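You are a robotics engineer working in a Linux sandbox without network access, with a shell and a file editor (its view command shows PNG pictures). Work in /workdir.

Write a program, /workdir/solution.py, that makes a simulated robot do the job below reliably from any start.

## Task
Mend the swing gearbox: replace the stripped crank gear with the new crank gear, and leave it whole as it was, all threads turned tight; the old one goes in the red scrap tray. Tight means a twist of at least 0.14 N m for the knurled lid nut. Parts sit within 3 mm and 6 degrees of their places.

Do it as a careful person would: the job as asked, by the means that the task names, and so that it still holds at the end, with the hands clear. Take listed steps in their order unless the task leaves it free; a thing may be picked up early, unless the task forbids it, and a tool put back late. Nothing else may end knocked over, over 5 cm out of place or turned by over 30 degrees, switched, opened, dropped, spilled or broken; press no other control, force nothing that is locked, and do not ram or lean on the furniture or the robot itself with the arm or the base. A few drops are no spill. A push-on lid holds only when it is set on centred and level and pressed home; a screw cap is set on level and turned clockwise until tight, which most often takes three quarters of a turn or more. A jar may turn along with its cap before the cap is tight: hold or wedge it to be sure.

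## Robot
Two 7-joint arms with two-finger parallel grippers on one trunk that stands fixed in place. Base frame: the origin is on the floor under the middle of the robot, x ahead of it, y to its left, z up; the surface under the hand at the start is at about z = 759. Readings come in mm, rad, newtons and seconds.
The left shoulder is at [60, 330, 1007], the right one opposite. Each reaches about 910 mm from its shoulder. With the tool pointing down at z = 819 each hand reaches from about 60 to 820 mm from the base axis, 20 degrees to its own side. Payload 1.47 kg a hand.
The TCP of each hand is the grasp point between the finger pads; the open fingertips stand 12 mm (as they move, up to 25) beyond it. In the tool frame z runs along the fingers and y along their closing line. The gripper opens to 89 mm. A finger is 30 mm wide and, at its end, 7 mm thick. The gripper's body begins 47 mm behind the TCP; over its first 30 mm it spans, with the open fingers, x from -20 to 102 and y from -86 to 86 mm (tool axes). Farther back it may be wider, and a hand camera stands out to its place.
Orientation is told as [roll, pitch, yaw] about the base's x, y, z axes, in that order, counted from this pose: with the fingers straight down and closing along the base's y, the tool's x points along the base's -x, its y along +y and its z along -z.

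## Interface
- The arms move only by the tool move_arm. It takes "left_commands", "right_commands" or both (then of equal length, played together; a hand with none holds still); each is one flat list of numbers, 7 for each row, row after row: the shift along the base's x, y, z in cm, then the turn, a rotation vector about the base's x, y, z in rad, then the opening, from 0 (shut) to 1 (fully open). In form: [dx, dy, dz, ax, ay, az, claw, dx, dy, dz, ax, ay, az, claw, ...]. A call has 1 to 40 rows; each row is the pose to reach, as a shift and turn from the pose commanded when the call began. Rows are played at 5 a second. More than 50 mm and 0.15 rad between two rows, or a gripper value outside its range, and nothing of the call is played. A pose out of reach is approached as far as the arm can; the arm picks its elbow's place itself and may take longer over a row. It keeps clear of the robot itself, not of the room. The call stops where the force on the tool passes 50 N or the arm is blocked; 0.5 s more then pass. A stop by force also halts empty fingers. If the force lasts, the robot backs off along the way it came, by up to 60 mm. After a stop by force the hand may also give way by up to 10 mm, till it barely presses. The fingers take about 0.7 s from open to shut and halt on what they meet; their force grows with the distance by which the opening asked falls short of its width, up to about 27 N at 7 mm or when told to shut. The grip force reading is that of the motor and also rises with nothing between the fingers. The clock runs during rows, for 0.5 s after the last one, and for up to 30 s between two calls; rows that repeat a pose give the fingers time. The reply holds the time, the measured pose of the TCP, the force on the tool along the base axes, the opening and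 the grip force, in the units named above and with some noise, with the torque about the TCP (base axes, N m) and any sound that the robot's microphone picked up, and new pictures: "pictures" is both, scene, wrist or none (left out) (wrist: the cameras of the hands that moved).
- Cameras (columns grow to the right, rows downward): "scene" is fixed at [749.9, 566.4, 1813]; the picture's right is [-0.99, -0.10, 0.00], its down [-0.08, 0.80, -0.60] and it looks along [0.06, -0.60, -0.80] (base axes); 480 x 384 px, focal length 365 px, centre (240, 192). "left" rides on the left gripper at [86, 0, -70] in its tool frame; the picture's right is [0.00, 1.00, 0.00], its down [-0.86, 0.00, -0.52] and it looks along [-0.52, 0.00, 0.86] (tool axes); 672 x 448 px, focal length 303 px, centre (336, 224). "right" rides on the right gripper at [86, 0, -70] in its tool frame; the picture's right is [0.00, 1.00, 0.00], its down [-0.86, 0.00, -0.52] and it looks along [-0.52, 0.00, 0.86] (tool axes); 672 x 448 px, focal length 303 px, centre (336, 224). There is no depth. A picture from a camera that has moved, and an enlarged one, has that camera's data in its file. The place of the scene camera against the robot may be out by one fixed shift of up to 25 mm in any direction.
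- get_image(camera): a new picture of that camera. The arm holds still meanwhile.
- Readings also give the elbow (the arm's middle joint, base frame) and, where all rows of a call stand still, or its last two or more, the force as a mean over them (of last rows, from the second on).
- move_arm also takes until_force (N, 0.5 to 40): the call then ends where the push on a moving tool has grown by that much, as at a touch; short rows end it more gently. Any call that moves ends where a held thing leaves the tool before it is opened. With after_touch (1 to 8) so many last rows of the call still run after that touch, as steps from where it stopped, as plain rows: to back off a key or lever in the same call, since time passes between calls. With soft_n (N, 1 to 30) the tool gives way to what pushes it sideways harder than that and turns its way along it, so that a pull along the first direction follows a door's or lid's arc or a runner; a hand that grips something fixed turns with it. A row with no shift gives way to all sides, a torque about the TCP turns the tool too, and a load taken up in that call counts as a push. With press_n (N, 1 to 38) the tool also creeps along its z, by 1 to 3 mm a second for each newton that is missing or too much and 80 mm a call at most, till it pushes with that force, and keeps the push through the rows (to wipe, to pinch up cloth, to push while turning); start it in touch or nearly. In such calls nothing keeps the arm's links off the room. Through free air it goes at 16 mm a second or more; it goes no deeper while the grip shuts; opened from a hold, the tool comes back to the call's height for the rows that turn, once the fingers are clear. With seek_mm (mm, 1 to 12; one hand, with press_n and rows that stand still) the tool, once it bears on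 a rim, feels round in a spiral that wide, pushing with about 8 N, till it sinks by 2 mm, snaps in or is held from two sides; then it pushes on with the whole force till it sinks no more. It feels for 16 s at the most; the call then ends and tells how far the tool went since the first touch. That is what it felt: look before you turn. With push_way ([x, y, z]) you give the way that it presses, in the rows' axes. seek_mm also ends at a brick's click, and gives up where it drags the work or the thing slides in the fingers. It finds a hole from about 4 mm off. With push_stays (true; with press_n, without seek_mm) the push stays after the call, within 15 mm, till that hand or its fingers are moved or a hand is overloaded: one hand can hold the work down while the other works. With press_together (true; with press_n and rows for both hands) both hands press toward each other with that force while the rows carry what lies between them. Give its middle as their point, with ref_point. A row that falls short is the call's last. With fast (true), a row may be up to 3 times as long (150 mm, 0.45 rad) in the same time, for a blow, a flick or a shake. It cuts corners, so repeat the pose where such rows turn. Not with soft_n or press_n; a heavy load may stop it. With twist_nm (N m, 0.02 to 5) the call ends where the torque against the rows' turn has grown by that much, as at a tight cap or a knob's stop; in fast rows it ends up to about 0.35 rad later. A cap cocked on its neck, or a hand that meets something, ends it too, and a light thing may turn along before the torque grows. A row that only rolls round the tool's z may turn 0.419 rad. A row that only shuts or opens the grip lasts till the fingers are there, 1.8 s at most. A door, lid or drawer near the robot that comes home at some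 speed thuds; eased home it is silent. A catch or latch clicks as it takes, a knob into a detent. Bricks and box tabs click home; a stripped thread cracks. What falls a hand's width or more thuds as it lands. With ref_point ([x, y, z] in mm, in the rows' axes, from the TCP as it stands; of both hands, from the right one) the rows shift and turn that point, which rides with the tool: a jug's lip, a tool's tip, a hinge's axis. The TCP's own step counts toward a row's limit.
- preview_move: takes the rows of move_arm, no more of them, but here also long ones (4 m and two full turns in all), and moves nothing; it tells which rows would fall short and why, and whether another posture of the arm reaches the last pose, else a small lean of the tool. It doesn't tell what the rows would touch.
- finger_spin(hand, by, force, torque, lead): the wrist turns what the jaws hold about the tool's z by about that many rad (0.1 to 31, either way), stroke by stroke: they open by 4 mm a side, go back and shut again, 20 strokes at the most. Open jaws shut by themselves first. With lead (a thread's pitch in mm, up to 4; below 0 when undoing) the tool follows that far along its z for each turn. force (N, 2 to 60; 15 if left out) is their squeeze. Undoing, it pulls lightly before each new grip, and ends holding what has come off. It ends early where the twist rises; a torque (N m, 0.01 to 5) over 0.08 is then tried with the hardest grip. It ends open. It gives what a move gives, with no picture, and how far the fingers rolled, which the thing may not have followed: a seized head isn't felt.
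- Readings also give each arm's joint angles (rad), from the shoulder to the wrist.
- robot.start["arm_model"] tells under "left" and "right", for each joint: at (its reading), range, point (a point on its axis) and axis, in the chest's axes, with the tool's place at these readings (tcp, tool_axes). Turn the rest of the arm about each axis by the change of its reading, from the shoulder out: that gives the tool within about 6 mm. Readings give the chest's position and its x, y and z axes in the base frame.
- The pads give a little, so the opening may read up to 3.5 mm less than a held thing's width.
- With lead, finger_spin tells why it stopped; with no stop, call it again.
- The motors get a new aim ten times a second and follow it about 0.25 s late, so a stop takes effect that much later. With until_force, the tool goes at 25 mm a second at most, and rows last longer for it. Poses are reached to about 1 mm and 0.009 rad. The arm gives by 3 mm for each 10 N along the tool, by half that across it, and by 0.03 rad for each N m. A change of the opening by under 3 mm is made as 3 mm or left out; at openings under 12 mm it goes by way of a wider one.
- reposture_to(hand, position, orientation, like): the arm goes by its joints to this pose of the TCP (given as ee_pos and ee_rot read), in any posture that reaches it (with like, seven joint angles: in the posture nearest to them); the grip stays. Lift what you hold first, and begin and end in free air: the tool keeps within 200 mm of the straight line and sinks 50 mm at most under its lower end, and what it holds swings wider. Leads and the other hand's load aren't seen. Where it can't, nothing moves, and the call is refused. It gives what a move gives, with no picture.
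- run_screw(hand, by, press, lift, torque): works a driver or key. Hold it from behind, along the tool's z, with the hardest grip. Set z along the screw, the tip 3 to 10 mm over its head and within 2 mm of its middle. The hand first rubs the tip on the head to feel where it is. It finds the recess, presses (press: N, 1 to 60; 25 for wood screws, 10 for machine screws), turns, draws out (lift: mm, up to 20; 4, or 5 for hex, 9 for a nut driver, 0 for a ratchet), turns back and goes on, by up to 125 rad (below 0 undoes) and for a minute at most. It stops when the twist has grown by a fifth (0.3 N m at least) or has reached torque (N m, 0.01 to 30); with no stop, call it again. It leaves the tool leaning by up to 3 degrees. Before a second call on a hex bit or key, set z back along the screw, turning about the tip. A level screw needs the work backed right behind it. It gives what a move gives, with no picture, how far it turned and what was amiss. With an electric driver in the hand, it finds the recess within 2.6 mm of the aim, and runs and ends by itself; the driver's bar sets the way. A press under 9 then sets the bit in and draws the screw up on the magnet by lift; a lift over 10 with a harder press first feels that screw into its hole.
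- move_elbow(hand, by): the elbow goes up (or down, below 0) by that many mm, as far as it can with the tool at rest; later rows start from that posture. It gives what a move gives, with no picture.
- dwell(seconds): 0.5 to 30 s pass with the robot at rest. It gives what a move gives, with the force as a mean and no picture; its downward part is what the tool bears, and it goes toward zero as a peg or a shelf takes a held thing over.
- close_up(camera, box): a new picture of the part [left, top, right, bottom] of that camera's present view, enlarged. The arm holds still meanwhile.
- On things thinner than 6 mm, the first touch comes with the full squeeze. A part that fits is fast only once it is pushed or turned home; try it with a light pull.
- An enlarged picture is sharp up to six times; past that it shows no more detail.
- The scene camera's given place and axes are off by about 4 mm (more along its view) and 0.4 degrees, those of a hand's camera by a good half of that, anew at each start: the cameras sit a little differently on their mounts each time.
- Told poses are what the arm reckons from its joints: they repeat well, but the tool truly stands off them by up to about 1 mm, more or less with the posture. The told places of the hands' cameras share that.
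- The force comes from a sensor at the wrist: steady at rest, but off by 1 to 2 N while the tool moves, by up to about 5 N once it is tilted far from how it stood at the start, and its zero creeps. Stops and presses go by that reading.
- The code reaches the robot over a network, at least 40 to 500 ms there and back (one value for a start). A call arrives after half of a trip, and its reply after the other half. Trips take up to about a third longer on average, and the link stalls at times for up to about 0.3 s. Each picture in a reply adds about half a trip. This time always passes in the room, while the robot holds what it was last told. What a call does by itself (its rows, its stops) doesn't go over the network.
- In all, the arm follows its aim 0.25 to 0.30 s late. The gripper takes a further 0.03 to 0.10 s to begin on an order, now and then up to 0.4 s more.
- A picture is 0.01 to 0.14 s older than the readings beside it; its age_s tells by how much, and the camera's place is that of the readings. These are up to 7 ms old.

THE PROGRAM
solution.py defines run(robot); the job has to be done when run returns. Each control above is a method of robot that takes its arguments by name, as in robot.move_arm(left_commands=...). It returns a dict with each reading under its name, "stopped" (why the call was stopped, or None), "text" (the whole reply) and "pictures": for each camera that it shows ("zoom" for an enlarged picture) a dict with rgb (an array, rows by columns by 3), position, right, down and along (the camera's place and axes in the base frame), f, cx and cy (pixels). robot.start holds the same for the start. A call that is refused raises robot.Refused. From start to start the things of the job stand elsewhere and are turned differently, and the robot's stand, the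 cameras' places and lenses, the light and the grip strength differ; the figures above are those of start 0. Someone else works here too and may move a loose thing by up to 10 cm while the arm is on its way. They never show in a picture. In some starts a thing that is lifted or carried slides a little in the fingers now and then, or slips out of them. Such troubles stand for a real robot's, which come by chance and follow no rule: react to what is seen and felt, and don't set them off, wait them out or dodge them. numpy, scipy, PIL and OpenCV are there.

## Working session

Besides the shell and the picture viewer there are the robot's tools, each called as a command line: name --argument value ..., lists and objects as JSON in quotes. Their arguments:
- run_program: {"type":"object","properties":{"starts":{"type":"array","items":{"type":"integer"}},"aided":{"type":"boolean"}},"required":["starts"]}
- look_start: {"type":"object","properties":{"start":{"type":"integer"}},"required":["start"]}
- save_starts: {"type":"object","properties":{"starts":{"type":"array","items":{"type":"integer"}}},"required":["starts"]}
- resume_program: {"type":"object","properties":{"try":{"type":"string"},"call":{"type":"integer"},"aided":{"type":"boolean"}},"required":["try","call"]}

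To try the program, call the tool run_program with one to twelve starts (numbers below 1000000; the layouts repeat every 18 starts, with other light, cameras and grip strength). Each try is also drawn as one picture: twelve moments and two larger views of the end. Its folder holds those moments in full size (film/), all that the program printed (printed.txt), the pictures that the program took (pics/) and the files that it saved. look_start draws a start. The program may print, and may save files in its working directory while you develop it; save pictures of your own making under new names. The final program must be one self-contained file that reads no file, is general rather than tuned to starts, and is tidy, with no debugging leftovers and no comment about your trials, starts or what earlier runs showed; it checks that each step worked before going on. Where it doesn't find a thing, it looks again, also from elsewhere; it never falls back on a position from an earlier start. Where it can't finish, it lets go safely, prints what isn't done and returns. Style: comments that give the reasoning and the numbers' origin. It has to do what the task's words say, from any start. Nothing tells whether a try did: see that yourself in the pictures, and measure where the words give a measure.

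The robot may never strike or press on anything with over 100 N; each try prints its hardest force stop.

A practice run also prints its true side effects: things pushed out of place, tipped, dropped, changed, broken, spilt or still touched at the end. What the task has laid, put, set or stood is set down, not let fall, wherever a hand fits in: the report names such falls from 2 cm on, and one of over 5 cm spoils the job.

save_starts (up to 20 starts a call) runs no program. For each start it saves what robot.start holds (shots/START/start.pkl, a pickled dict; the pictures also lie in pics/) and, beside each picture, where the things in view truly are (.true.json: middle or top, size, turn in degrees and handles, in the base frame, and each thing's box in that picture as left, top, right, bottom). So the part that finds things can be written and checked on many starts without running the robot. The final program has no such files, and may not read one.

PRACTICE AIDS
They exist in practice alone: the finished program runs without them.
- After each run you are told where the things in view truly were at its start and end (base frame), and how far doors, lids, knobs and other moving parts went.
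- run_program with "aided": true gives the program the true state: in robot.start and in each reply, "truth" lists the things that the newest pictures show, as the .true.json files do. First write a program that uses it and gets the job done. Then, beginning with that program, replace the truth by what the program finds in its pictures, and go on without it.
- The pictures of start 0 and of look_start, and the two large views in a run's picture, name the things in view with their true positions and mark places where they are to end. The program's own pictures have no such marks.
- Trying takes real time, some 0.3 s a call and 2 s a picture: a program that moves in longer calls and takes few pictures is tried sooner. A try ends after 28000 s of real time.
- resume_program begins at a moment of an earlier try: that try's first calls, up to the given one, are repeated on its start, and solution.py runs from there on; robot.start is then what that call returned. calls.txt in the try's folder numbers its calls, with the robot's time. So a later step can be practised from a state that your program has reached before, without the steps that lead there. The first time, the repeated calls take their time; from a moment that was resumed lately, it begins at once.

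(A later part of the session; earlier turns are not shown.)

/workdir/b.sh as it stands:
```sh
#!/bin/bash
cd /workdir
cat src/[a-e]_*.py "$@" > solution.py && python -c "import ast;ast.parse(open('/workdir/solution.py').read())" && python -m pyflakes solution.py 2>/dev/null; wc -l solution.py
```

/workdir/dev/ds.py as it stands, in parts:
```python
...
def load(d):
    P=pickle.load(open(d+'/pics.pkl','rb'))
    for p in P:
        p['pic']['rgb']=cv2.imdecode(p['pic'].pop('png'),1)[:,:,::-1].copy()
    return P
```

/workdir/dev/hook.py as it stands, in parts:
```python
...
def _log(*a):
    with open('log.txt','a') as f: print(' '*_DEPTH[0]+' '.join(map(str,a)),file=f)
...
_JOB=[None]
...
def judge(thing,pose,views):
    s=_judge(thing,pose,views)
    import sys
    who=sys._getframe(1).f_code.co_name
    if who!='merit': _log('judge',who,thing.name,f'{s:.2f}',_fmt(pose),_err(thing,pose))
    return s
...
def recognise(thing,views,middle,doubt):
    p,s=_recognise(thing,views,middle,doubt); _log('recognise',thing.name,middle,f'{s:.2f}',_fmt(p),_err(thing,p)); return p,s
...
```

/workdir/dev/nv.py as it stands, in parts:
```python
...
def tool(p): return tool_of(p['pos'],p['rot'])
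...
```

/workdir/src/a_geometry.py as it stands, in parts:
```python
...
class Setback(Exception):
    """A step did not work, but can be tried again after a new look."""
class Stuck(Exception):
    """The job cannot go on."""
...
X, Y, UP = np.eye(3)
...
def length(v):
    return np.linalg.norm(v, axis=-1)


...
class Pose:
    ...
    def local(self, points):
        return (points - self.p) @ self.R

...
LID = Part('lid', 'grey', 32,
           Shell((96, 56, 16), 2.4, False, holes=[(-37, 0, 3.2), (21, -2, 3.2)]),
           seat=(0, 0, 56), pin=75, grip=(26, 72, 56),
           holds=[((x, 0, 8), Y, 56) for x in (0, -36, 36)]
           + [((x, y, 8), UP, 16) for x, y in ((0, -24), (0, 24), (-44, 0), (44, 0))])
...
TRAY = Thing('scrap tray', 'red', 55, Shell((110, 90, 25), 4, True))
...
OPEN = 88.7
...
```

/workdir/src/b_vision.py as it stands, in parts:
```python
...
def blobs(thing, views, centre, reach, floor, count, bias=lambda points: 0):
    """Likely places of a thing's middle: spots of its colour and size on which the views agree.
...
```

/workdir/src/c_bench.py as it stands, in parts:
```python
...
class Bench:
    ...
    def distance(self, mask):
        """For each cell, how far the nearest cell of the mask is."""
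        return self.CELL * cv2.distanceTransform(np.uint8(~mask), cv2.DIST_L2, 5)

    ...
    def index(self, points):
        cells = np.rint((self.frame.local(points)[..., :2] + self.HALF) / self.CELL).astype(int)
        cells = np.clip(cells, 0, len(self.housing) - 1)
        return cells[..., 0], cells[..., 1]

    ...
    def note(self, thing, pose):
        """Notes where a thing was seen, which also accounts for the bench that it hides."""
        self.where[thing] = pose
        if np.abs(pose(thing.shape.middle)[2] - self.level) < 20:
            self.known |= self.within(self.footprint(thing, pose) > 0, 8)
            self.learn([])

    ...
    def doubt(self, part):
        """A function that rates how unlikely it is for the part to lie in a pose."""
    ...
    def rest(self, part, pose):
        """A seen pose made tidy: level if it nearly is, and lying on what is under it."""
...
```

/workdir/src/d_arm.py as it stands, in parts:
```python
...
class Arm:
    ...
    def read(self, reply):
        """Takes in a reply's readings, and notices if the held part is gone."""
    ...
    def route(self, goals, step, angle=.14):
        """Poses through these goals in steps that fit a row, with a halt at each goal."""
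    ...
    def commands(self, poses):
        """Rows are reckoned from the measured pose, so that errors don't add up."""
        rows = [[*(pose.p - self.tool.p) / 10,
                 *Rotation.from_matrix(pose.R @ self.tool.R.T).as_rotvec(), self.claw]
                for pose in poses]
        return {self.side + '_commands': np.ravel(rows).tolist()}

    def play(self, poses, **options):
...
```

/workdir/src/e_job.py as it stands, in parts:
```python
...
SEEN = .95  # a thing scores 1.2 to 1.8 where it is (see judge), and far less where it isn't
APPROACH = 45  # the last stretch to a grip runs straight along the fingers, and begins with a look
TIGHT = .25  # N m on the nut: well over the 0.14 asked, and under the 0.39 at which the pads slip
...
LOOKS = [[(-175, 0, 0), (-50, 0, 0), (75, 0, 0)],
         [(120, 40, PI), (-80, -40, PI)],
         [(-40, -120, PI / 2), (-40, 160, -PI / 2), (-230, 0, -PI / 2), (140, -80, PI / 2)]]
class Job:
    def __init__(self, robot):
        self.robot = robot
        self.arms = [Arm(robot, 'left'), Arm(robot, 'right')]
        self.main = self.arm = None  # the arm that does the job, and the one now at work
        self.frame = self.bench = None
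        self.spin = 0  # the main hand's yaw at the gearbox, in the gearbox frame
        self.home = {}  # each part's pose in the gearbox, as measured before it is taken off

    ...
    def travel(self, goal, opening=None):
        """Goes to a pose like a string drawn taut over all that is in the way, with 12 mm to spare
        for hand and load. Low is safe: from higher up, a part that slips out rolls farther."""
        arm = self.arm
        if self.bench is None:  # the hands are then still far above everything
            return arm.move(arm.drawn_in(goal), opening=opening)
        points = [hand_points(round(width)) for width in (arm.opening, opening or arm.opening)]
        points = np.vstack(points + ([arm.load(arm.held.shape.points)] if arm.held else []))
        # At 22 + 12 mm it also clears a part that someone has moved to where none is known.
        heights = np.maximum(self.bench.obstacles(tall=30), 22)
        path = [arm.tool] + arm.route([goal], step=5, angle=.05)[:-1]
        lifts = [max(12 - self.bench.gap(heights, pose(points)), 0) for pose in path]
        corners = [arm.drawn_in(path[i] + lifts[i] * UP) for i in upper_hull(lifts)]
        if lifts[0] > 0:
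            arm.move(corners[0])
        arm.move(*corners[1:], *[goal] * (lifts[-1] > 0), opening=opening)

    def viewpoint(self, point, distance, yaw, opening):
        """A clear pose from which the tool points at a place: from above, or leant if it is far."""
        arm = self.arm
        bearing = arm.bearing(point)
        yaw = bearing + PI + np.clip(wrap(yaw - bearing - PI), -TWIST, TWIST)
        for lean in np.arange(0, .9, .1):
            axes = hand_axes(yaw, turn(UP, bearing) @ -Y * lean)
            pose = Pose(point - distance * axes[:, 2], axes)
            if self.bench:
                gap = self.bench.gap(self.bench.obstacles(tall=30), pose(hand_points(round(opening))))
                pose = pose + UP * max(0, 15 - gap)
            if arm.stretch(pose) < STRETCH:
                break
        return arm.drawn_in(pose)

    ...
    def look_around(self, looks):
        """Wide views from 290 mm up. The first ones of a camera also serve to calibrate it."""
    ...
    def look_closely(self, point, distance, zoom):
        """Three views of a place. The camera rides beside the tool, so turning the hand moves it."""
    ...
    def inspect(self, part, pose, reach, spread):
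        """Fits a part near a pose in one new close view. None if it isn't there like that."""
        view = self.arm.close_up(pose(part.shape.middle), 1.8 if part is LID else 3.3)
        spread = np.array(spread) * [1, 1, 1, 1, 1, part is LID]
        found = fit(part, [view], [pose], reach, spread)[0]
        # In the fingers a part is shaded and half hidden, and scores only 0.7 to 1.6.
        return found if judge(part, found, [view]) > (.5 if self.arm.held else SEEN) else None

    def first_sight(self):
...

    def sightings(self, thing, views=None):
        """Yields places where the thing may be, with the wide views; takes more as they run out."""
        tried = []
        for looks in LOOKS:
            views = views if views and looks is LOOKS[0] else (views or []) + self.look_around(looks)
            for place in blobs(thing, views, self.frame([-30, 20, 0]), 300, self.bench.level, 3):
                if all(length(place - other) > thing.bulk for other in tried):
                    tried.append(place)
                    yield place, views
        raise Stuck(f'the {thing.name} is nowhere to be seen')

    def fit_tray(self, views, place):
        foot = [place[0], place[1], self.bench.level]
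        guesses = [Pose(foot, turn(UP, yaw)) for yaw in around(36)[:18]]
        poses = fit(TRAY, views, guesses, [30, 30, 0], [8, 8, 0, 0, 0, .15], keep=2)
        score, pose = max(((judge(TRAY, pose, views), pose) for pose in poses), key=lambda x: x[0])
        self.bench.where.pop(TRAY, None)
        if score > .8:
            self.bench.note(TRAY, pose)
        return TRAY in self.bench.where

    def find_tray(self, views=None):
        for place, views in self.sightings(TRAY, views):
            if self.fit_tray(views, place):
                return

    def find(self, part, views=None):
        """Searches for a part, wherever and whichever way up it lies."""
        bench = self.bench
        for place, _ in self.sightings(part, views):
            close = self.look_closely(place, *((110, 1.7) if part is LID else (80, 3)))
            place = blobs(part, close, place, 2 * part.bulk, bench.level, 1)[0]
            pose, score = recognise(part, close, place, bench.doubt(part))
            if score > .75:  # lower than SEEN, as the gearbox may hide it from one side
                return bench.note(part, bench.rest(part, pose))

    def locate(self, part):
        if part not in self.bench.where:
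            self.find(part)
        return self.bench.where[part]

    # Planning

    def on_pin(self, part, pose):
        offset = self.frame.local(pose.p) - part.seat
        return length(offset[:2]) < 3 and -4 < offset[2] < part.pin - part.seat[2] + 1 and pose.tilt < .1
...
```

```bash
cd /workdir; python - <<'E'
p='src/e_job.py'; s=open(p).read()
old=s[s.index("    def sightings(self"):s.index("    def fit_tray")]
new='''    def sightings(self, thing, views=None):
        """Yields new places where the thing may be, with the wide views, for each round of looks.
        Those near the hand, which has just missed or lost it, come first."""
        bench, hand, tried = self.bench, self.arm.tool.p, []

        def bias(points):
            off_bench = bench.distance(bench.top)[bench.index(points)] > 40
            return -.0005 * length((points - hand)[:, :2]) - off_bench
        for looks in LOOKS:
            views = views if views and looks is LOOKS[0] else (views or []) + self.look_around(looks)
            places = [place for place in blobs(thing, views, self.frame.p, 330, bench.level, 3, bias)
                      if all(length(place - other) > thing.bulk for other in tried)]
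            tried += places
            yield places, views
        raise Stuck(f'the {thing.name} is nowhere to be seen')

'''
s=s.replace(old,new)
old=s[s.index("    def find_tray(self"):s.index("    def locate(self")]
new='''    def find_tray(self, views=None):
        for places, views in self.sightings(TRAY, views):
            if any(self.fit_tray(views, place) for place in places):
                return

    def find(self, part, views=None):
        """Searches for a part, wherever and whichever way up it lies."""
        bench = self.bench
        self.spare = SPARE + 1.5 * part.bulk  # it may lie on top of anything
        for places, _ in self.sightings(part, views):
            best, best_score = None, GLIMPSED
            for place in places:
                close = self.look_closely(place, *((160, 1.5) if part is LID else (80, 3)))
                place = blobs(part, close, place, 2 * part.bulk, bench.level, 1)[0]
                pose, score = recognise(part, close, place, bench.doubt(part))
                if score > best_score:
                    best, best_score = pose, score
                if score > SEEN:
                    break
            if best is not None:
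                self.spare = SPARE
                return bench.note(part, bench.rest(part, best))

'''
s=s.replace(old,new)
s=s.replace("""APPROACH = 45 ""","""GLIMPSED = .65  # and from 0.7 on where fingers or the gearbox hide or shade some of it
SPARE = 12  # room under hand and load on their way
APPROACH = 45 """)
s=s.replace("""        \"\"\"Goes to a pose like a string drawn taut over all that is in the way, with 12 mm to spare
        for hand and load. Low is safe: from higher up, a part that slips out rolls farther.\"\"\"""","""        \"\"\"Goes to a pose like a string drawn taut over all that is in the way. Low is safe: from
        higher up, a part that slips out rolls farther.\"\"\"""")
s=s.replace("# At 22 + 12 mm it also","# At 22 mm plus the spare it also")
s=s.replace("lifts = [max(12 - self.bench.gap","lifts = [max(self.spare - self.bench.gap")
s=s.replace("pose = pose + UP * max(0, 15 - gap)","pose = pose + UP * max(0, self.spare + 3 - gap)")
s=s.replace("""        self.home = {}  #""","""        self.spare = SPARE
        self.home = {}  #""")
s=s.replace("""        # In the fingers a part is shaded and half hidden, and scores only 0.7 to 1.6.
        return found if judge(part, found, [view]) > (.5 if self.arm.held else SEEN) else None
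""","""        in_full_view = pose.upright and not self.arm.held
        return found if judge(part, found, [view]) > (SEEN if in_full_view else GLIMPSED) else None
""")
s=s.replace("GLIMPSED = .65  # and from 0.7 on","GLIMPSED = .55  # and from 0.7 on")
open(p,'w').write(s)
E
cat > dev/drophook.py <<'E'

# ---- forced drops (dev only) ----
_DROP=dict(p=.3,n=3,parts=None)
_rng=[None]
_move=Arm.move
def _dmove(s,*goals,opening=None):
    if _rng[0] is None: _rng[0]=np.random.default_rng(int(s.robot.start['pictures']['scene']['rgb'].sum())+_SEED)
    r=_rng[0]
    if s.held and _DROP['n']>0 and length((goals[-1].p-s.tool.p)[:2])>30 and (not _DROP['parts'] or s.held.name in _DROP['parts']) and r.random()<_DROP['p']:
        _DROP['n']-=1
        poses=s.route(goals,step=25)[:40]; k=r.integers(0,len(poses)-1)
        if _DROP.get('high'): k=min(max(0,int(np.argmax([p.p[2] for p in poses]))+r.integers(-3,2)),len(poses)-1)
        poses=poses[:k+3]
        rows=np.array(s.commands(poses)[s.side+'_commands']).reshape(-1,7); rows[k:,6]=min(1,(s.opening+12)/OPEN)
        name=s.held.name; s.held=None
        s.read(s.robot.move_arm(**{s.side+'_commands':rows.ravel().tolist()})); s.claw=0; s.play([s.tool]*4)
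        _log('FORCED DROP',name,_JOB[0].frame.local(poses[k].p)); print('drop',name,_JOB[0].frame.local(poses[k].p).round())
        raise Setback('dropped')
    return _move(s,*goals,opening=opening)
Arm.move=_dmove
_SEED=0
E
./b.sh dev/hook.py
```

```text
1669 solution.py
```

run_program --starts '[5]' --aided true

```text
start 5: the program ran to its end; ended at 25 s after 13 calls; force stops 0; side effects: none; picture: runs/033_start5/film.png
truly, at the start (base frame, mm): new crank gear middle [468.0, 399.0, 772.0], turned 22.0 degrees; gearbox lid middle [567.0, 437.0, 823.0], turned -45.0 degrees; knurled lid nut middle [541.0, 463.0, 841.0], turned -45.0 degrees; swing knob middle [581.0, 421.0, 847.0], turned -45.0 degrees; swing scrap top [428.0, 561.0, 763.0], turned 173.0 degrees; red scrap tray middle [428.0, 561.0, 771.0], turned 173.0 degrees
truly, at the end (base frame, mm): new crank gear middle [468.0, 399.0, 772.0], turned 22.0 degrees; gearbox lid middle [567.0, 437.0, 823.0], turned -45.0 degrees; knurled lid nut middle [541.0, 463.0, 841.0], turned -45.0 degrees; swing knob middle [581.0, 421.0, 847.0], turned -45.0 degrees; swing scrap top [428.0, 561.0, 763.0], turned 173.0 degrees; red scrap tray middle [428.0, 561.0, 771.0], turned 173.0 degrees; bare end shield middle [834.0, 693.0, 771.0], turned -45.0 degrees; bare end shield middle [757.0, 771.0, 771.0], turned -25.0 degrees; new ball bearing middle [686.0, 827.0, 762.0], turned -45.0 degrees
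truly, parts that move: press ram slides from 0 (shut) to 44 (open) mm: -0 at the start, -0 to -0 on the way, -0 at the end
olution.py", line 1213, in survey
    self.frame = self.frame + UP * (self.touch_bench() - self.bench.level)
                                    ~~~~~~~~~~~~~~~~^^
  File "solution.py", line 1634, in g
    try: r=f(s,*a,**k)
           ~^^^^^^^^^^
  File "solution.py", line 1195, in touch_bench
    self.travel(tool + 15 * UP, 0)
    ~~~~~~~~~~~^^^^^^^^^^^^^^^^^^^
  File "solution.py", line 1074, in travel
    arm.move(*corners[1:], *[goal] * (lifts[-1] > 0), opening=opening)
                            ~~~~~~~^~~~~~~~~~~~~~~~~
TypeError: can't multiply sequence by non-int of type 'numpy.bool'

calls 13 clock 24.1 cpu 5
```

```bash
cd /workdir && wc -l src/*.py && cat b.sh lg.sh && cat src/d_arm.py
```

```text
  388 src/a_geometry.py
  275 src/b_vision.py
  122 src/c_bench.py
  175 src/d_arm.py
  625 src/e_job.py
 1585 total
#!/bin/bash
cd /workdir
cat src/[a-e]_*.py "$@" > solution.py && python -c "import ast;ast.parse(open('/workdir/solution.py').read())" && python -m pyflakes solution.py 2>/dev/null; wc -l solution.py
#!/bin/bash
# lg.sh dir from-pattern nlines
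L=$1/log.txt; n=$(grep -nE "${2:-^> survey}" $L | sed -n ${4:-1}p | cut -d: -f1)
tail -n +$n $L | sed -E 's/ j \[[^]]*\]//; s/; the commanded pose[^]]*//; s/the force on the tool changed by as much as was asked/TOUCH/; s/stopped in row ([0-9]+) \([a-z]+ hand\):/stop\1/; s/ +/ /2g' | grep -vE " pic |^ *< inspect|^ *> inspect" | cut -c1-200 | head -${3:-60}
# ---------------------------------------------------------------------------------------------
# An arm with its camera
# ---------------------------------------------------------------------------------------------

STRETCH = 640  # from the shoulder to the wrist's hinge; the arm is straight at 649
TWIST = 2.65  # the last joint ends at 3.1 either way; the elbow's swing adds up to 0.4
LEAN = 1.15  # leant further, the gripper's body would meet the bench before the fingertips
GENTLE = 3  # the least touch that stands out from the 1 to 2 N misread in motion


class Arm:
    def __init__(self, robot, side):
        self.robot, self.side, self.sign = robot, side, 1 if side == 'left' else -1
        self.shoulder = np.array(robot.start['chest position']) + [60, 330 * self.sign, 0]
        self.held = self.load = None  # the part in the fingers, and its pose in the tool frame
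        self.release = OPEN  # the opening that lets go of it
        self.snapped = False  # whether a snap was heard since this was last cleared
        self.white = self.shift = None  # the camera's calibration
        self.read(robot.start)
        self.claw = self.opening / OPEN
        picture = robot.start['pictures'][side]
        axes = np.array([picture['right'], picture['down'], picture['along']]).T
        self.mount = self.tool.inverse() * Pose(picture['position'], axes)
        self.lens = picture['f'], np.array([picture['cx'], picture['cy']])

    def read(self, reply):
        """Takes in a reply's readings, and notices if the held part is gone."""
        turned = Rotation.from_euler('xyz', reply[self.side + '_ee_rot']).as_matrix()
        self.tool = Pose(reply[self.side + '_ee_pos'], turned @ DOWN)
        self.opening = reply[self.side + '_width']
        self.roll = self.sign * reply[self.side + '_joint angles'][6]
        self.stopped = reply.get('stopped') or ''
        self.snapped |= bool(re.search('heard: .*snap', reply.get('text', '')))
        if self.held and ('left the tool' in self.stopped or self.opening < 6):
            self.held = None
            raise Setback('it slipped out of the fingers')

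    # Reach

    def bearing(self, point):
        return np.arctan2(point[..., 1] - self.shoulder[1], point[..., 0] - self.shoulder[0])

    def twist(self, tool):
        """About where the last joint stands: zero with the camera pointing away from the arm."""
        return wrap(yaw_and_lean(tool)[0] - self.bearing(tool.p) - PI)

    def stretch(self, tool):
        """The wrist's hinge lies 247 mm behind the TCP and 76 mm off the tool's axis (arm model)."""
        way = tool.p - 247 * tool.axis - self.shoulder
        return np.hypot((way * tool.axis).sum(-1), length(np.cross(way, tool.axis)) - 76)

    def reaches(self, tool):
        """Whether the hand gets to these poses, and to 60 mm over them."""
        stretch = np.maximum(self.stretch(tool), self.stretch(tool + 60 * UP))
        return (stretch < STRETCH) & (np.abs(self.twist(tool)) < TWIST) & (tool.tilt > PI - LEAN)

    def drawn_in(self, tool):
        """This pose, brought as much nearer to the shoulder as it takes to reach it."""
        nearer = tool + np.arange(0, 300, 2)[:, None] * (turn(UP, self.bearing(tool.p)) @ -X)
        return nearer[np.argmax(self.stretch(nearer) < STRETCH)]

    # Motion

    def route(self, goals, step, angle=.14):
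        """Poses through these goals in steps that fit a row, with a halt at each goal."""
        start, poses = self.tool, []
        twist = self.roll + wrap(self.twist(start) - self.roll)
        for goal in goals:
            (yaw, lean), (last_yaw, last_lean) = yaw_and_lean(start), yaw_and_lean(goal)
            sweep = wrap(last_yaw - yaw)
            twist += sweep - wrap(self.bearing(goal.p) - self.bearing(start.p))
            if abs(twist) > PI and abs(sweep) > .3:  # the short way would pass the joint's end
                sweep, twist = sweep - 2 * PI * np.sign(twist), wrap(twist)
            count = 1 + int(max(length(goal.p - start.p) / step,
                                (abs(sweep) + length(last_lean - lean)) / angle))
            poses += [Pose(start.p + share * (goal.p - start.p),
                           hand_axes(yaw + share * sweep, lean + share * (last_lean - lean)))
                      for share in np.arange(1, count + 1) / count] + [goal]
            start = goal
        return poses

    def commands(self, poses):
        """Rows are reckoned from the measured pose, so that errors don't add up."""
        rows = [[*(pose.p - self.tool.p) / 10,
                 *Rotation.from_matrix(pose.R @ self.tool.R.T).as_rotvec(), self.claw]
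                for pose in poses]
        return {self.side + '_commands': np.ravel(rows).tolist()}

    def play(self, poses, **options):
        for first in range(0, len(poses), 40):
            reply = self.robot.move_arm(**self.commands(poses[first:first + 40]), **options)
            self.read(reply)
            if 'out of reach' in reply['text']:
                self.stopped = 'out of reach'
            if self.stopped:
                return

    def move(self, *goals, opening=None):
        """Through free air."""
        if opening is not None:
            self.claw = min(opening / OPEN, 1)
        # Carried at 125 mm/s, a part that slips out is not flung along and tipped over.
        self.play(self.route(goals, step=25 if self.held else 45))
        if self.stopped:
            raise Setback('the arm was stopped: ' + self.stopped)

    def misses(self, goal):
        """How far the tool is from a goal: distance and angle."""
        angle = Rotation.from_matrix(goal.R @ self.tool.R.T).magnitude()
        return length(goal.p - self.tool.p), angle

    def align(self, goal):
        """Gets there exactly. The joints' play leaves an error of about 1 mm, which repeats as
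        long as the hand comes from the same side: so it backs off and comes again."""
        for _ in range(3):
            distance, angle = self.misses(goal)
            if distance < .5 and angle < .008:
                return
            self.move(goal * Pose(-8 * UP), goal)
        distance, angle = self.misses(goal)
        if distance > 3 or angle > .05:
            raise Setback('the hand does not get there')

    def feel(self, goal, force=GENTLE):
        """Goes slowly toward a goal until it touches, and tells how far short it stopped. Since
        the force is misread in motion, a touch only counts when another go gets no farther."""
        for _ in range(4):
            before = self.tool.p
            self.play(self.route([goal], step=3), until_force=force)
            if not self.stopped or length(self.tool.p - before) < 1:
                break
        return self.misses(goal)[0]

    def press(self, force, **options):
        self.play([self.tool] * 3, press_n=force, **options)

    def set_jaws(self, opening):
        self.claw = min(opening / OPEN, 1)
        self.play([self.tool] * 3)

    def spin(self, **options):
        """Turns the nut stroke by stroke until that stops, which takes several calls. Tells how
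        far the fingers have rolled."""
        rolled = 0
        for _ in range(8):
            reply = self.robot.finger_spin(hand=self.side, **options)
            self.read(reply)
            self.claw = self.opening / OPEN
            rolled += sum(map(float, re.findall(r'rolled: (-?[\d.]+)', reply['text'])))
            if self.stopped:
                break
        return rolled

    def can_follow(self, goals):
        poses = self.route(goals, step=150, angle=.5)[:40]
        return 'fall short' not in self.robot.preview_move(**self.commands(poses))['text']

    # Camera

    def snapshot(self):
        return self.robot.get_image(camera=self.side)['pictures'][self.side], self.tool, self.opening

    def view(self, picture, tool, opening):
        return View(picture, self.white, tool, opening, self.shift)

    def close_up(self, point, zoom):
        focal, centre = self.lens
        seen = (self.tool * self.mount).local(point)
        half = centre / zoom
        corner = np.clip(centre + focal * seen[:2] / seen[2], half, 2 * centre - half) - half
        box = np.concatenate([corner, corner + 2 * half]).astype(int).tolist()
        picture = self.robot.close_up(camera=self.side, box=box)['pictures']['zoom']
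        return self.view(picture, self.tool, self.opening)
```

```bash
cd /workdir && sed -n 1,420p src/e_job.py
```

```text
# ---------------------------------------------------------------------------------------------
# Ways to hold a part
# ---------------------------------------------------------------------------------------------

def plain_grip(part, spin):
    """The tool's pose in the part's frame for the grip from above in which the part is fitted."""
    return Pose(UP * part.grip_height, hand_axes(spin))


@functools.lru_cache(None)
def slanted_grips(part):
    """For each of the part's holds: all tool poses (in the part's frame) that put the pads on it
    without fouling the rest of the part, their width, and a cost for being shallow or off centre."""
    found = []
    spins = around(16)[:8] if isinstance(part.shape, Round) else [0]
    for point, closing, width in part.holds:
        square = turn(swing(Y, closing)) @ DOWN
        spin, slant, flip, aside, depth = grid(spins, around(48), [0, PI], [0, -7, 7], [14, 9, 5]).T
        axes = turn(UP, spin) @ turn(closing, slant) @ square @ turn(UP, flip)
        tip = fingertip(width)
        grips = Pose(point, axes) * Pose(np.stack([-aside, 0 * aside, depth - tip], 1))
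        x, y, z = np.moveaxis(grips.inverse()(part.shape.points[::3]), -1, 0)
        in_the_way = (np.abs(x) < 16) & (z < tip + 2) & (np.abs(y) > width / 2 + 2)
        clear = ~(in_the_way | (z < -35)).any(1)  # the gripper's body begins at z = -47
        found.append((grips[clear], width, (np.abs(aside) / 45 + (14 - depth) / 40)[clear]))
    return found


# Directions in a part's frame that may point up when it is let go, from upright to upside down.
UPS = np.vstack([UP] + [turn(UP, around(16)) @ turn(Y, np.radians(degrees)) @ UP
                        for degrees in (8, 16, 25, 35, 45, 60, 75, 90, 105, 120)])


def best_rests(part, grips, opening):
    """For each grip, how nearly upright the part can be set down in it before the hand meets the
    bench: the direction that is then up, and a cost, which is infinite if there is none."""
    floor = (part.shape.points @ UPS.T).min(0)
    lowest = np.array([(grip(hand_points(opening)) @ UPS.T).min(0) for grip in grips])
    lean = np.arccos(np.clip(-grips.axis @ UPS.T, -1, 1))
    cost = 3 * np.arccos(UPS[:, 2]) + lean ** 2 / 2
    cost[(lowest < floor + 1.5) | (lean > LEAN)] = np.inf
    return UPS[cost.argmin(1)], cost.min(1)


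# ---------------------------------------------------------------------------------------------
# The job
# ---------------------------------------------------------------------------------------------

BENCH_GUESS = np.array([550., 0., 759.])  # the middle of the robot's reach, at the told height
SEEN = .95  # a thing scores 1.2 to 1.8 where it is (see judge), and far less where it isn't
GLIMPSED = .55  # and from 0.7 on where fingers or the gearbox hide or shade some of it
SPARE = 12  # room under hand and load on their way
APPROACH = 45  # the last stretch to a grip runs straight along the fingers, and begins with a look
TIGHT = .25  # N m on the nut: well over the 0.14 asked, and under the 0.39 at which the pads slip

# Wide looks: a point on the bench (gearbox frame) and a turn of the hand. The first round covers
# the work place, the others see behind the gearbox and farther out.
LOOKS = [[(-175, 0, 0), (-50, 0, 0), (75, 0, 0)],
         [(120, 40, PI), (-80, -40, PI)],
         [(-40, -120, PI / 2), (-40, 160, -PI / 2), (-230, 0, -PI / 2), (140, -80, PI / 2)]]


class Job:
    def __init__(self, robot):
        self.robot = robot
        self.arms = [Arm(robot, 'left'), Arm(robot, 'right')]
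        self.main = self.arm = None  # the arm that does the job, and the one now at work
        self.frame = self.bench = None
        self.spin = 0  # the main hand's yaw at the gearbox, in the gearbox frame
        self.spare = SPARE
        self.home = {}  # each part's pose in the gearbox, as measured before it is taken off

    def steps(self):
        return [('find the gearbox, the tray and the new gear', self.survey),
                ('pull the knob off', lambda: self.take_off(KNOB)),
                ('unscrew the lid nut', lambda: self.take_off(NUT)),
                ('lift the lid off', lambda: self.take_off(LID)),
                ('lift the worm wheel out', lambda: self.take_off(WHEEL)),
                ('put the stripped gear into the scrap tray', self.scrap),
                ('fit the new crank gear', lambda: self.put_on(NEW_GEAR)),
                ('fit the worm wheel', lambda: self.put_on(WHEEL)),
                ('fit the lid', lambda: self.put_on(LID)),
                ('screw the lid nut tight', lambda: self.put_on(NUT)),
                ('push the knob home', lambda: self.put_on(KNOB))]

    def persist(self, task, step):
        """Does a step. After a setback it sets aside what it holds and begins the step anew."""
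        for _ in range(7):
            try:
                if self.arm and self.arm.held:
                    self.set_aside()
                return step()
            except Setback as setback:
                print(f'{task}: {setback}; trying again')
        raise Stuck('it went wrong too often')

    # Getting about

    def travel(self, goal, opening=None):
        """Goes to a pose like a string drawn taut over all that is in the way. Low is safe: from
        higher up, a part that slips out rolls farther."""
        arm = self.arm
        if self.bench is None:  # the hands are then still far above everything
            return arm.move(arm.drawn_in(goal), opening=opening)
        points = [hand_points(round(width)) for width in (arm.opening, opening or arm.opening)]
        points = np.vstack(points + ([arm.load(arm.held.shape.points)] if arm.held else []))
        # At 22 mm plus the spare it also clears a part that someone has moved to where none is known.
        heights = np.maximum(self.bench.obstacles(tall=30), 22)
        path = [arm.tool] + arm.route([goal], step=5, angle=.05)[:-1]
        lifts = [max(self.spare - self.bench.gap(heights, pose(points)), 0) for pose in path]
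        corners = [arm.drawn_in(path[i] + lifts[i] * UP) for i in upper_hull(lifts)]
        if lifts[0] > 0:
            arm.move(corners[0])
        arm.move(*corners[1:], *[goal] * (lifts[-1] > 0), opening=opening)

    def viewpoint(self, point, distance, yaw, opening):
        """A clear pose from which the tool points at a place: from above, or leant if it is far."""
        arm = self.arm
        bearing = arm.bearing(point)
        yaw = bearing + PI + np.clip(wrap(yaw - bearing - PI), -TWIST, TWIST)
        for lean in np.arange(0, .9, .1):
            axes = hand_axes(yaw, turn(UP, bearing) @ -Y * lean)
            pose = Pose(point - distance * axes[:, 2], axes)
            if self.bench:
                gap = self.bench.gap(self.bench.obstacles(tall=30), pose(hand_points(round(opening))))
                pose = pose + UP * max(0, self.spare + 3 - gap)
            if arm.stretch(pose) < STRETCH:
                break
        return arm.drawn_in(pose)

    def withdraw(self, arm):
        """Takes a hand back beside the trunk, where it is out of the other's way and view."""
        self.arm = arm
        place = arm.shoulder + [190, 90 * arm.sign, 90]
        twist = np.clip(arm.roll, -2, 2)
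        self.travel(Pose(place, hand_axes(arm.bearing(place) + PI + twist)), OPEN)

    def use(self, arm):
        if arm is not self.arm:
            self.withdraw(self.arm)
            self.arm = arm
            if arm.white is None:
                self.look_around(LOOKS[0])

    # Finding things

    def look_around(self, looks):
        """Wide views from 290 mm up. The first ones of a camera also serve to calibrate it."""
        arm, shots = self.arm, []
        for x, y, spin in looks:
            yaw = self.frame.heading + self.spin + spin
            self.travel(self.viewpoint(self.frame([x, y, 0]), 290, yaw, OPEN), OPEN)
            shots.append(arm.snapshot())
        if arm.white is None:
            arm.white = bench_colour(shots[0][0]['rgb'])
            arm.shift = camera_shift([picture for picture, _, _ in shots], shots[0][1])
        views = [arm.view(*shot) for shot in shots]
        if self.bench:
            self.bench.learn(views)
        return views

    def look_closely(self, point, distance, zoom):
        """Three views of a place. The camera rides beside the tool, so turning the hand moves it."""
        views = []
        for twist in np.array([2.1, 0, -2.1]) * np.copysign(1, self.arm.roll):
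            yaw = self.arm.bearing(point) + PI + twist
            self.travel(self.viewpoint(point, distance, yaw, OPEN), OPEN)
            views.append(self.arm.close_up(point, zoom))
        return views

    def inspect(self, part, pose, reach, spread):
        """Fits a part near a pose in one new close view. None if it isn't there like that."""
        view = self.arm.close_up(pose(part.shape.middle), 1.8 if part is LID else 3.3)
        spread = np.array(spread) * [1, 1, 1, 1, 1, part is LID]
        found = fit(part, [view], [pose], reach, spread)[0]
        in_full_view = pose.upright and not self.arm.held
        return found if judge(part, found, [view]) > (SEEN if in_full_view else GLIMPSED) else None

    def first_sight(self):
        """The gearbox's rough pose, and the views that show it. If the first pictures don't, the
        hands spread out and turn, so that their fingers hide other parts of the bench."""
        pictures = dict(self.robot.start['pictures'])
        for attempt in range(3):
            views = [View(pictures[arm.side], bench_colour(pictures[arm.side]['rgb']),
                          arm.tool, arm.opening) for arm in self.arms]
            scene = View(pictures['scene'], bench_colour(pictures['scene']['rgb']))
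            floors = BENCH_GUESS[2] + np.arange(-75, 76, 25)
            frame, score = find_gearbox(views + [scene], BENCH_GUESS, 700, floors, 12)
            if score > .25:
                return frame, views
            for arm in self.arms:
                place = arm.shoulder + [400, (150 * attempt - 130) * arm.sign, 130]
                arm.move(Pose(place, hand_axes(arm.bearing(place) + arm.sign * (1 - attempt * 2.))))
                pictures[arm.side] = arm.snapshot()[0]
            pictures['scene'] = self.robot.get_image(camera='scene')['pictures']['scene']
        raise Stuck('the gearbox is nowhere to be seen')

    def choose_arm(self, views):
        """The arm that must reach the gearbox from above and has the least stretch to the rest.
        Its camera best points away from the motor."""
        loose = [blobs(thing, views, self.frame.p, 260, self.frame.p[2], 1)[0] * [1, 1, 0]
                 + UP * self.frame.p[2] for thing in (NEW_GEAR, TRAY)]

        def cost(choice):
            arm, spin = choice
            at_seats = Pose(self.frame([KNOB.seat, NUT.seat]) + 30 * UP,
                            hand_axes(self.frame.heading + spin))
            stretch = max(arm.stretch(at_seats).max(), arm.stretch(Pose(loose, DOWN)).max())
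            return stretch + 1000 * (not arm.reaches(at_seats).all()) + 40 * spin
        self.main, self.spin = min(((arm, spin) for arm in self.arms for spin in (0, PI)), key=cost)

    def measure_gearbox(self, views, rise):
        """Knob and nut sit on the long shaft and the stud, and so give the gearbox frame.
        rise is how far its height may still be off."""
        feet = []
        for part in (KNOB, NUT):
            pose = fit(part, views, [Pose(self.frame(part.seat))], [12, 12, rise],
                       [3, 3, rise / 7, 0, 0, 0])[0]
            if judge(part, pose, views) < .8:  # lower than SEEN, as views from afar differ a little
                raise Setback(f'the {part.name} does not show on the gearbox')
            feet.append(pose.p)
        seen, drawn = feet[0] - feet[1], KNOB.seat - NUT.seat
        axes = turn(UP, np.arctan2(seen[1], seen[0]) - np.arctan2(drawn[1], drawn[0]))
        self.frame = Pose(np.mean(feet, 0) - axes @ (KNOB.seat + NUT.seat) / 2, axes)

    def touch_bench(self):
        """The bench's height: pictures tell it to 2 mm, a touch with the shut fingers to 0.5."""
        arm, bench = self.arm, self.bench
        spots = bench.cells[::5, ::5][bench.room(0, None)[::5, ::5] > 35]
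        spots = spots[np.argsort(length(spots - self.frame.p))]
        tools = Pose(spots + UP * fingertip(0), hand_axes(self.frame.heading + self.spin))
        heights = bench.obstacles()
        for tool in tools[arm.reaches(tools)]:
            if bench.gap(heights, tool(hand_points(0))) > -1:
                self.travel(tool + 15 * UP, 0)
                if 1 < arm.feel(tool + -8 * UP) < 15:
                    return arm.tool.p[2] - fingertip(0)
                break
        return bench.level

    def survey(self):
        self.bench = None
        self.frame, first_views = self.first_sight()
        self.choose_arm(first_views)
        self.withdraw(next(arm for arm in self.arms if arm is not self.main))
        self.arm = self.main
        wide = self.look_around(LOOKS[0])
        floors = self.frame.p[2] + np.arange(-40, 41, 8)
        self.frame, _ = find_gearbox(wide, self.frame.p, 40, floors, 5)
        close = self.look_closely(self.frame([-8, 0, 85]), 70, 2)
        self.measure_gearbox(close, rise=20)
        self.map_bench(wide)
        self.frame = self.frame + UP * (self.touch_bench() - self.bench.level)
        self.measure_gearbox(close, rise=0)
        self.map_bench(wide)
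        self.find_tray(wide)
        self.find(NEW_GEAR, wide)

    def map_bench(self, views):
        self.bench = Bench(self.frame, views)
        for part in (KNOB, NUT, LID, WHEEL, OLD_GEAR):
            self.bench.where[part] = self.frame * Pose(part.seat)

    def sightings(self, thing, views=None):
        """Yields new places where the thing may be, with the wide views, for each round of looks.
        Those near the hand, which has just missed or lost it, come first."""
        bench, hand, tried = self.bench, self.arm.tool.p, []

        def bias(points):
            off_bench = bench.distance(bench.top)[bench.index(points)] > 40
            return -.0005 * length((points - hand)[:, :2]) - off_bench
        for looks in LOOKS:
            views = views if views and looks is LOOKS[0] else (views or []) + self.look_around(looks)
            places = [place for place in blobs(thing, views, self.frame.p, 330, bench.level, 3, bias)
                      if all(length(place - other) > thing.bulk for other in tried)]
            tried += places
            yield places, views
        raise Stuck(f'the {thing.name} is nowhere to be seen')

    def fit_tray(self, views, place):
        foot = [place[0], place[1], self.bench.level]
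        guesses = [Pose(foot, turn(UP, yaw)) for yaw in around(36)[:18]]
        poses = fit(TRAY, views, guesses, [30, 30, 0], [8, 8, 0, 0, 0, .15], keep=2)
        score, pose = max(((judge(TRAY, pose, views), pose) for pose in poses), key=lambda x: x[0])
        self.bench.where.pop(TRAY, None)
        if score > .8:
            self.bench.note(TRAY, pose)
        return TRAY in self.bench.where

    def find_tray(self, views=None):
        for places, views in self.sightings(TRAY, views):
            if any(self.fit_tray(views, place) for place in places):
                return

    def find(self, part, views=None):
        """Searches for a part, wherever and whichever way up it lies."""
        bench = self.bench
        self.spare = SPARE + 1.5 * part.bulk  # it may lie on top of anything
        for places, _ in self.sightings(part, views):
            best, best_score = None, GLIMPSED
            for place in places:
                close = self.look_closely(place, *((160, 1.5) if part is LID else (80, 3)))
                place = blobs(part, close, place, 2 * part.bulk, bench.level, 1)[0]
                pose, score = recognise(part, close, place, bench.doubt(part))
                if score > best_score:
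                    best, best_score = pose, score
                if score > SEEN:
                    break
            if best is not None:
                self.spare = SPARE
                return bench.note(part, bench.rest(part, best))

    def locate(self, part):
        if part not in self.bench.where:
            self.find(part)
        return self.bench.where[part]

    # Planning

    def on_pin(self, part, pose):
        offset = self.frame.local(pose.p) - part.seat
        return length(offset[:2]) < 3 and -4 < offset[2] < part.pin - part.seat[2] + 1 and pose.tilt < .1

    def clear_grips(self, part, tools, opening, width, margin):
        """At which of these tool poses the hand can come down and shut without touching anything."""
        heights, clear = self.bench.obstacles(part, margin), np.ones(len(tools.p), bool)
        for back, jaws in [(0, width)] + [(back, opening) for back in np.linspace(0, APPROACH, 4)]:
            points = (tools[clear] * Pose(-back * UP))(hand_points(jaws))
            clear[clear] = self.bench.gap(heights, points) > 1
        return clear

    def plain_way(self, part):
        """The plain grip in which the main arm can take the part as it stands, or None."""
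        arm, pose = self.main, self.locate(part)
        if self.on_pin(part, pose):
            return plain_grip(part, self.spin)
        if not pose.upright:
            return None
        grips = plain_grip(part, self.spin + (around(24) if part is not LID else np.zeros(1)))
        grips = grips[arm.reaches(pose * grips)]
        turning = np.abs(arm.twist(pose * grips) - arm.twist(self.frame * plain_grip(part, self.spin)))
        for margin in (10, 4):
            clear = self.clear_grips(part, pose * grips, part.opening, part.width, margin)
            if clear.any():
                return grips[clear][np.argmin(turning[clear])]
        return None

    def slanted_ways(self, part):
        """Ways to take a part as it lies and set it down more upright or nearer, best first."""
        pose, ways = self.locate(part), []
        for arm in self.arms:
            for grips, width, costs in slanted_grips(part):
                reached = arm.reaches(pose * grips)
                grips, costs = grips[reached], costs[reached] + .6 * (arm is not self.main)
                # In a tight corner the fingers come with less room to spare, at a cost.
                for spare, margin, extra in ((16, 6, 0), (12, 2, .4), (8, 0, 1)):
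                    opening = round(width + spare)
                    clear = self.clear_grips(part, pose * grips, opening, width, margin)
                    if clear.any():
                        ups, cost = best_rests(part, grips[clear], opening)
                        cost += costs[clear] + extra + (PI - (pose * grips[clear]).tilt) ** 2 / 2
                        best = peaks(grips[clear].R.reshape(-1, 9), -cost, .25, 12)
                        ways += [(cost[i], arm, grips[clear][i], opening, width, ups[i]) for i in best]
                    grips, costs = grips[~clear], costs[~clear]
        return [way[1:] for way in sorted(ways, key=lambda way: way[0])]

    def resting_place(self, arm, part, grip, opening, up, origin, floor=0):
        """The best pose in which to let go of a part, with its direction `up` pointing up: on the
        bench or, with floor, in the tray. origin is the tool's pose from which it is carried."""
        bench, shape = self.bench, part.shape
        room, pitch = bench.room(floor, part), 2 if floor else 6
        spots = bench.cells[::pitch, ::pitch][room[::pitch, ::pitch] > part.bulk]
        spots = spots[length(spots - self.frame.p) < 330]
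        upright = Pose([0, 0, 0], turn(swing(up, UP)))
        foot = -upright(shape.middle) * [1, 1, 0] + UP * (floor - upright(shape.points)[:, 2].min())
        poses = Pose(spots[:, None], turn(UP, self.frame.heading + around(24))) * (upright + foot)
        poses = poses[arm.reaches(poses * grip)]
        tools = poses * grip
        free = room[bench.index(poses(shape.points[::len(shape.points) // 70]))].min(1)
        to_edge = bench.distance(~bench.top)[bench.index(poses.p)]
        # A short carry with little turning, to a roomy place that is well within reach and far
        # enough from the bench's edge for a round part to topple or roll a little.
        cost = (length(tools.p - origin.p) + 15 * np.abs(arm.twist(tools) - arm.twist(origin))
                + 6 * np.maximum(35 - free, 0) + 2 * np.maximum(90 - to_edge, 0)
                + np.maximum(arm.stretch(tools) - 560, 0) / 2)
        if not floor:
            next_grip = Pose(poses.p + UP * part.grip_height, poses.R @ hand_axes(self.spin))
            handy = self.main.reaches(next_grip) if part is LID and up[2] > .95 else \
                self.main.stretch(Pose(next_grip.p + 60 * UP, DOWN)) < STRETCH - 5
            cost += 1000 * ~handy
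        heights, points = bench.obstacles(part, 6), hand_points(opening)
        for i in np.argsort(np.where(free > 6, cost, np.inf))[:min(500, (free > 6).sum())]:
            if bench.gap(heights, tools[i](points)) > .5:
                return poses[i]
        return None

    # Handling

    def take(self, part, grip, opening, width):
        """Looks at the part once more from close by, grips it and lifts it free."""
        arm, bench = self.arm, self.bench
        pose = bench.where[part]
        self.travel(pose * grip * Pose(-APPROACH * UP), opening)
        loose = 0 if pose.upright else .06
        pose = self.inspect(part, pose, [8, 8, 0], [2, 2, 15 * loose, loose, loose, .05])
        del bench.where[part]
        if pose is None:
            raise Setback(f'the {part.name} is not where it was')
        pinned = self.on_pin(part, pose)
        if pinned and part not in self.home:
            self.home[part] = pose
        tool = pose * grip
        arm.move(tool * Pose(-30 * UP))
        arm.align(tool * Pose(-30 * UP))
        if arm.feel(tool, force=5) > 4:
            arm.move(arm.tool * Pose(-30 * UP))
            raise Setback(f'the fingers met something on their way to the {part.name}')
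        if part is NUT and pinned:
            arm.spin(by=-30, lead=-.8, force=30)
            if 'come off' not in arm.stopped:
```

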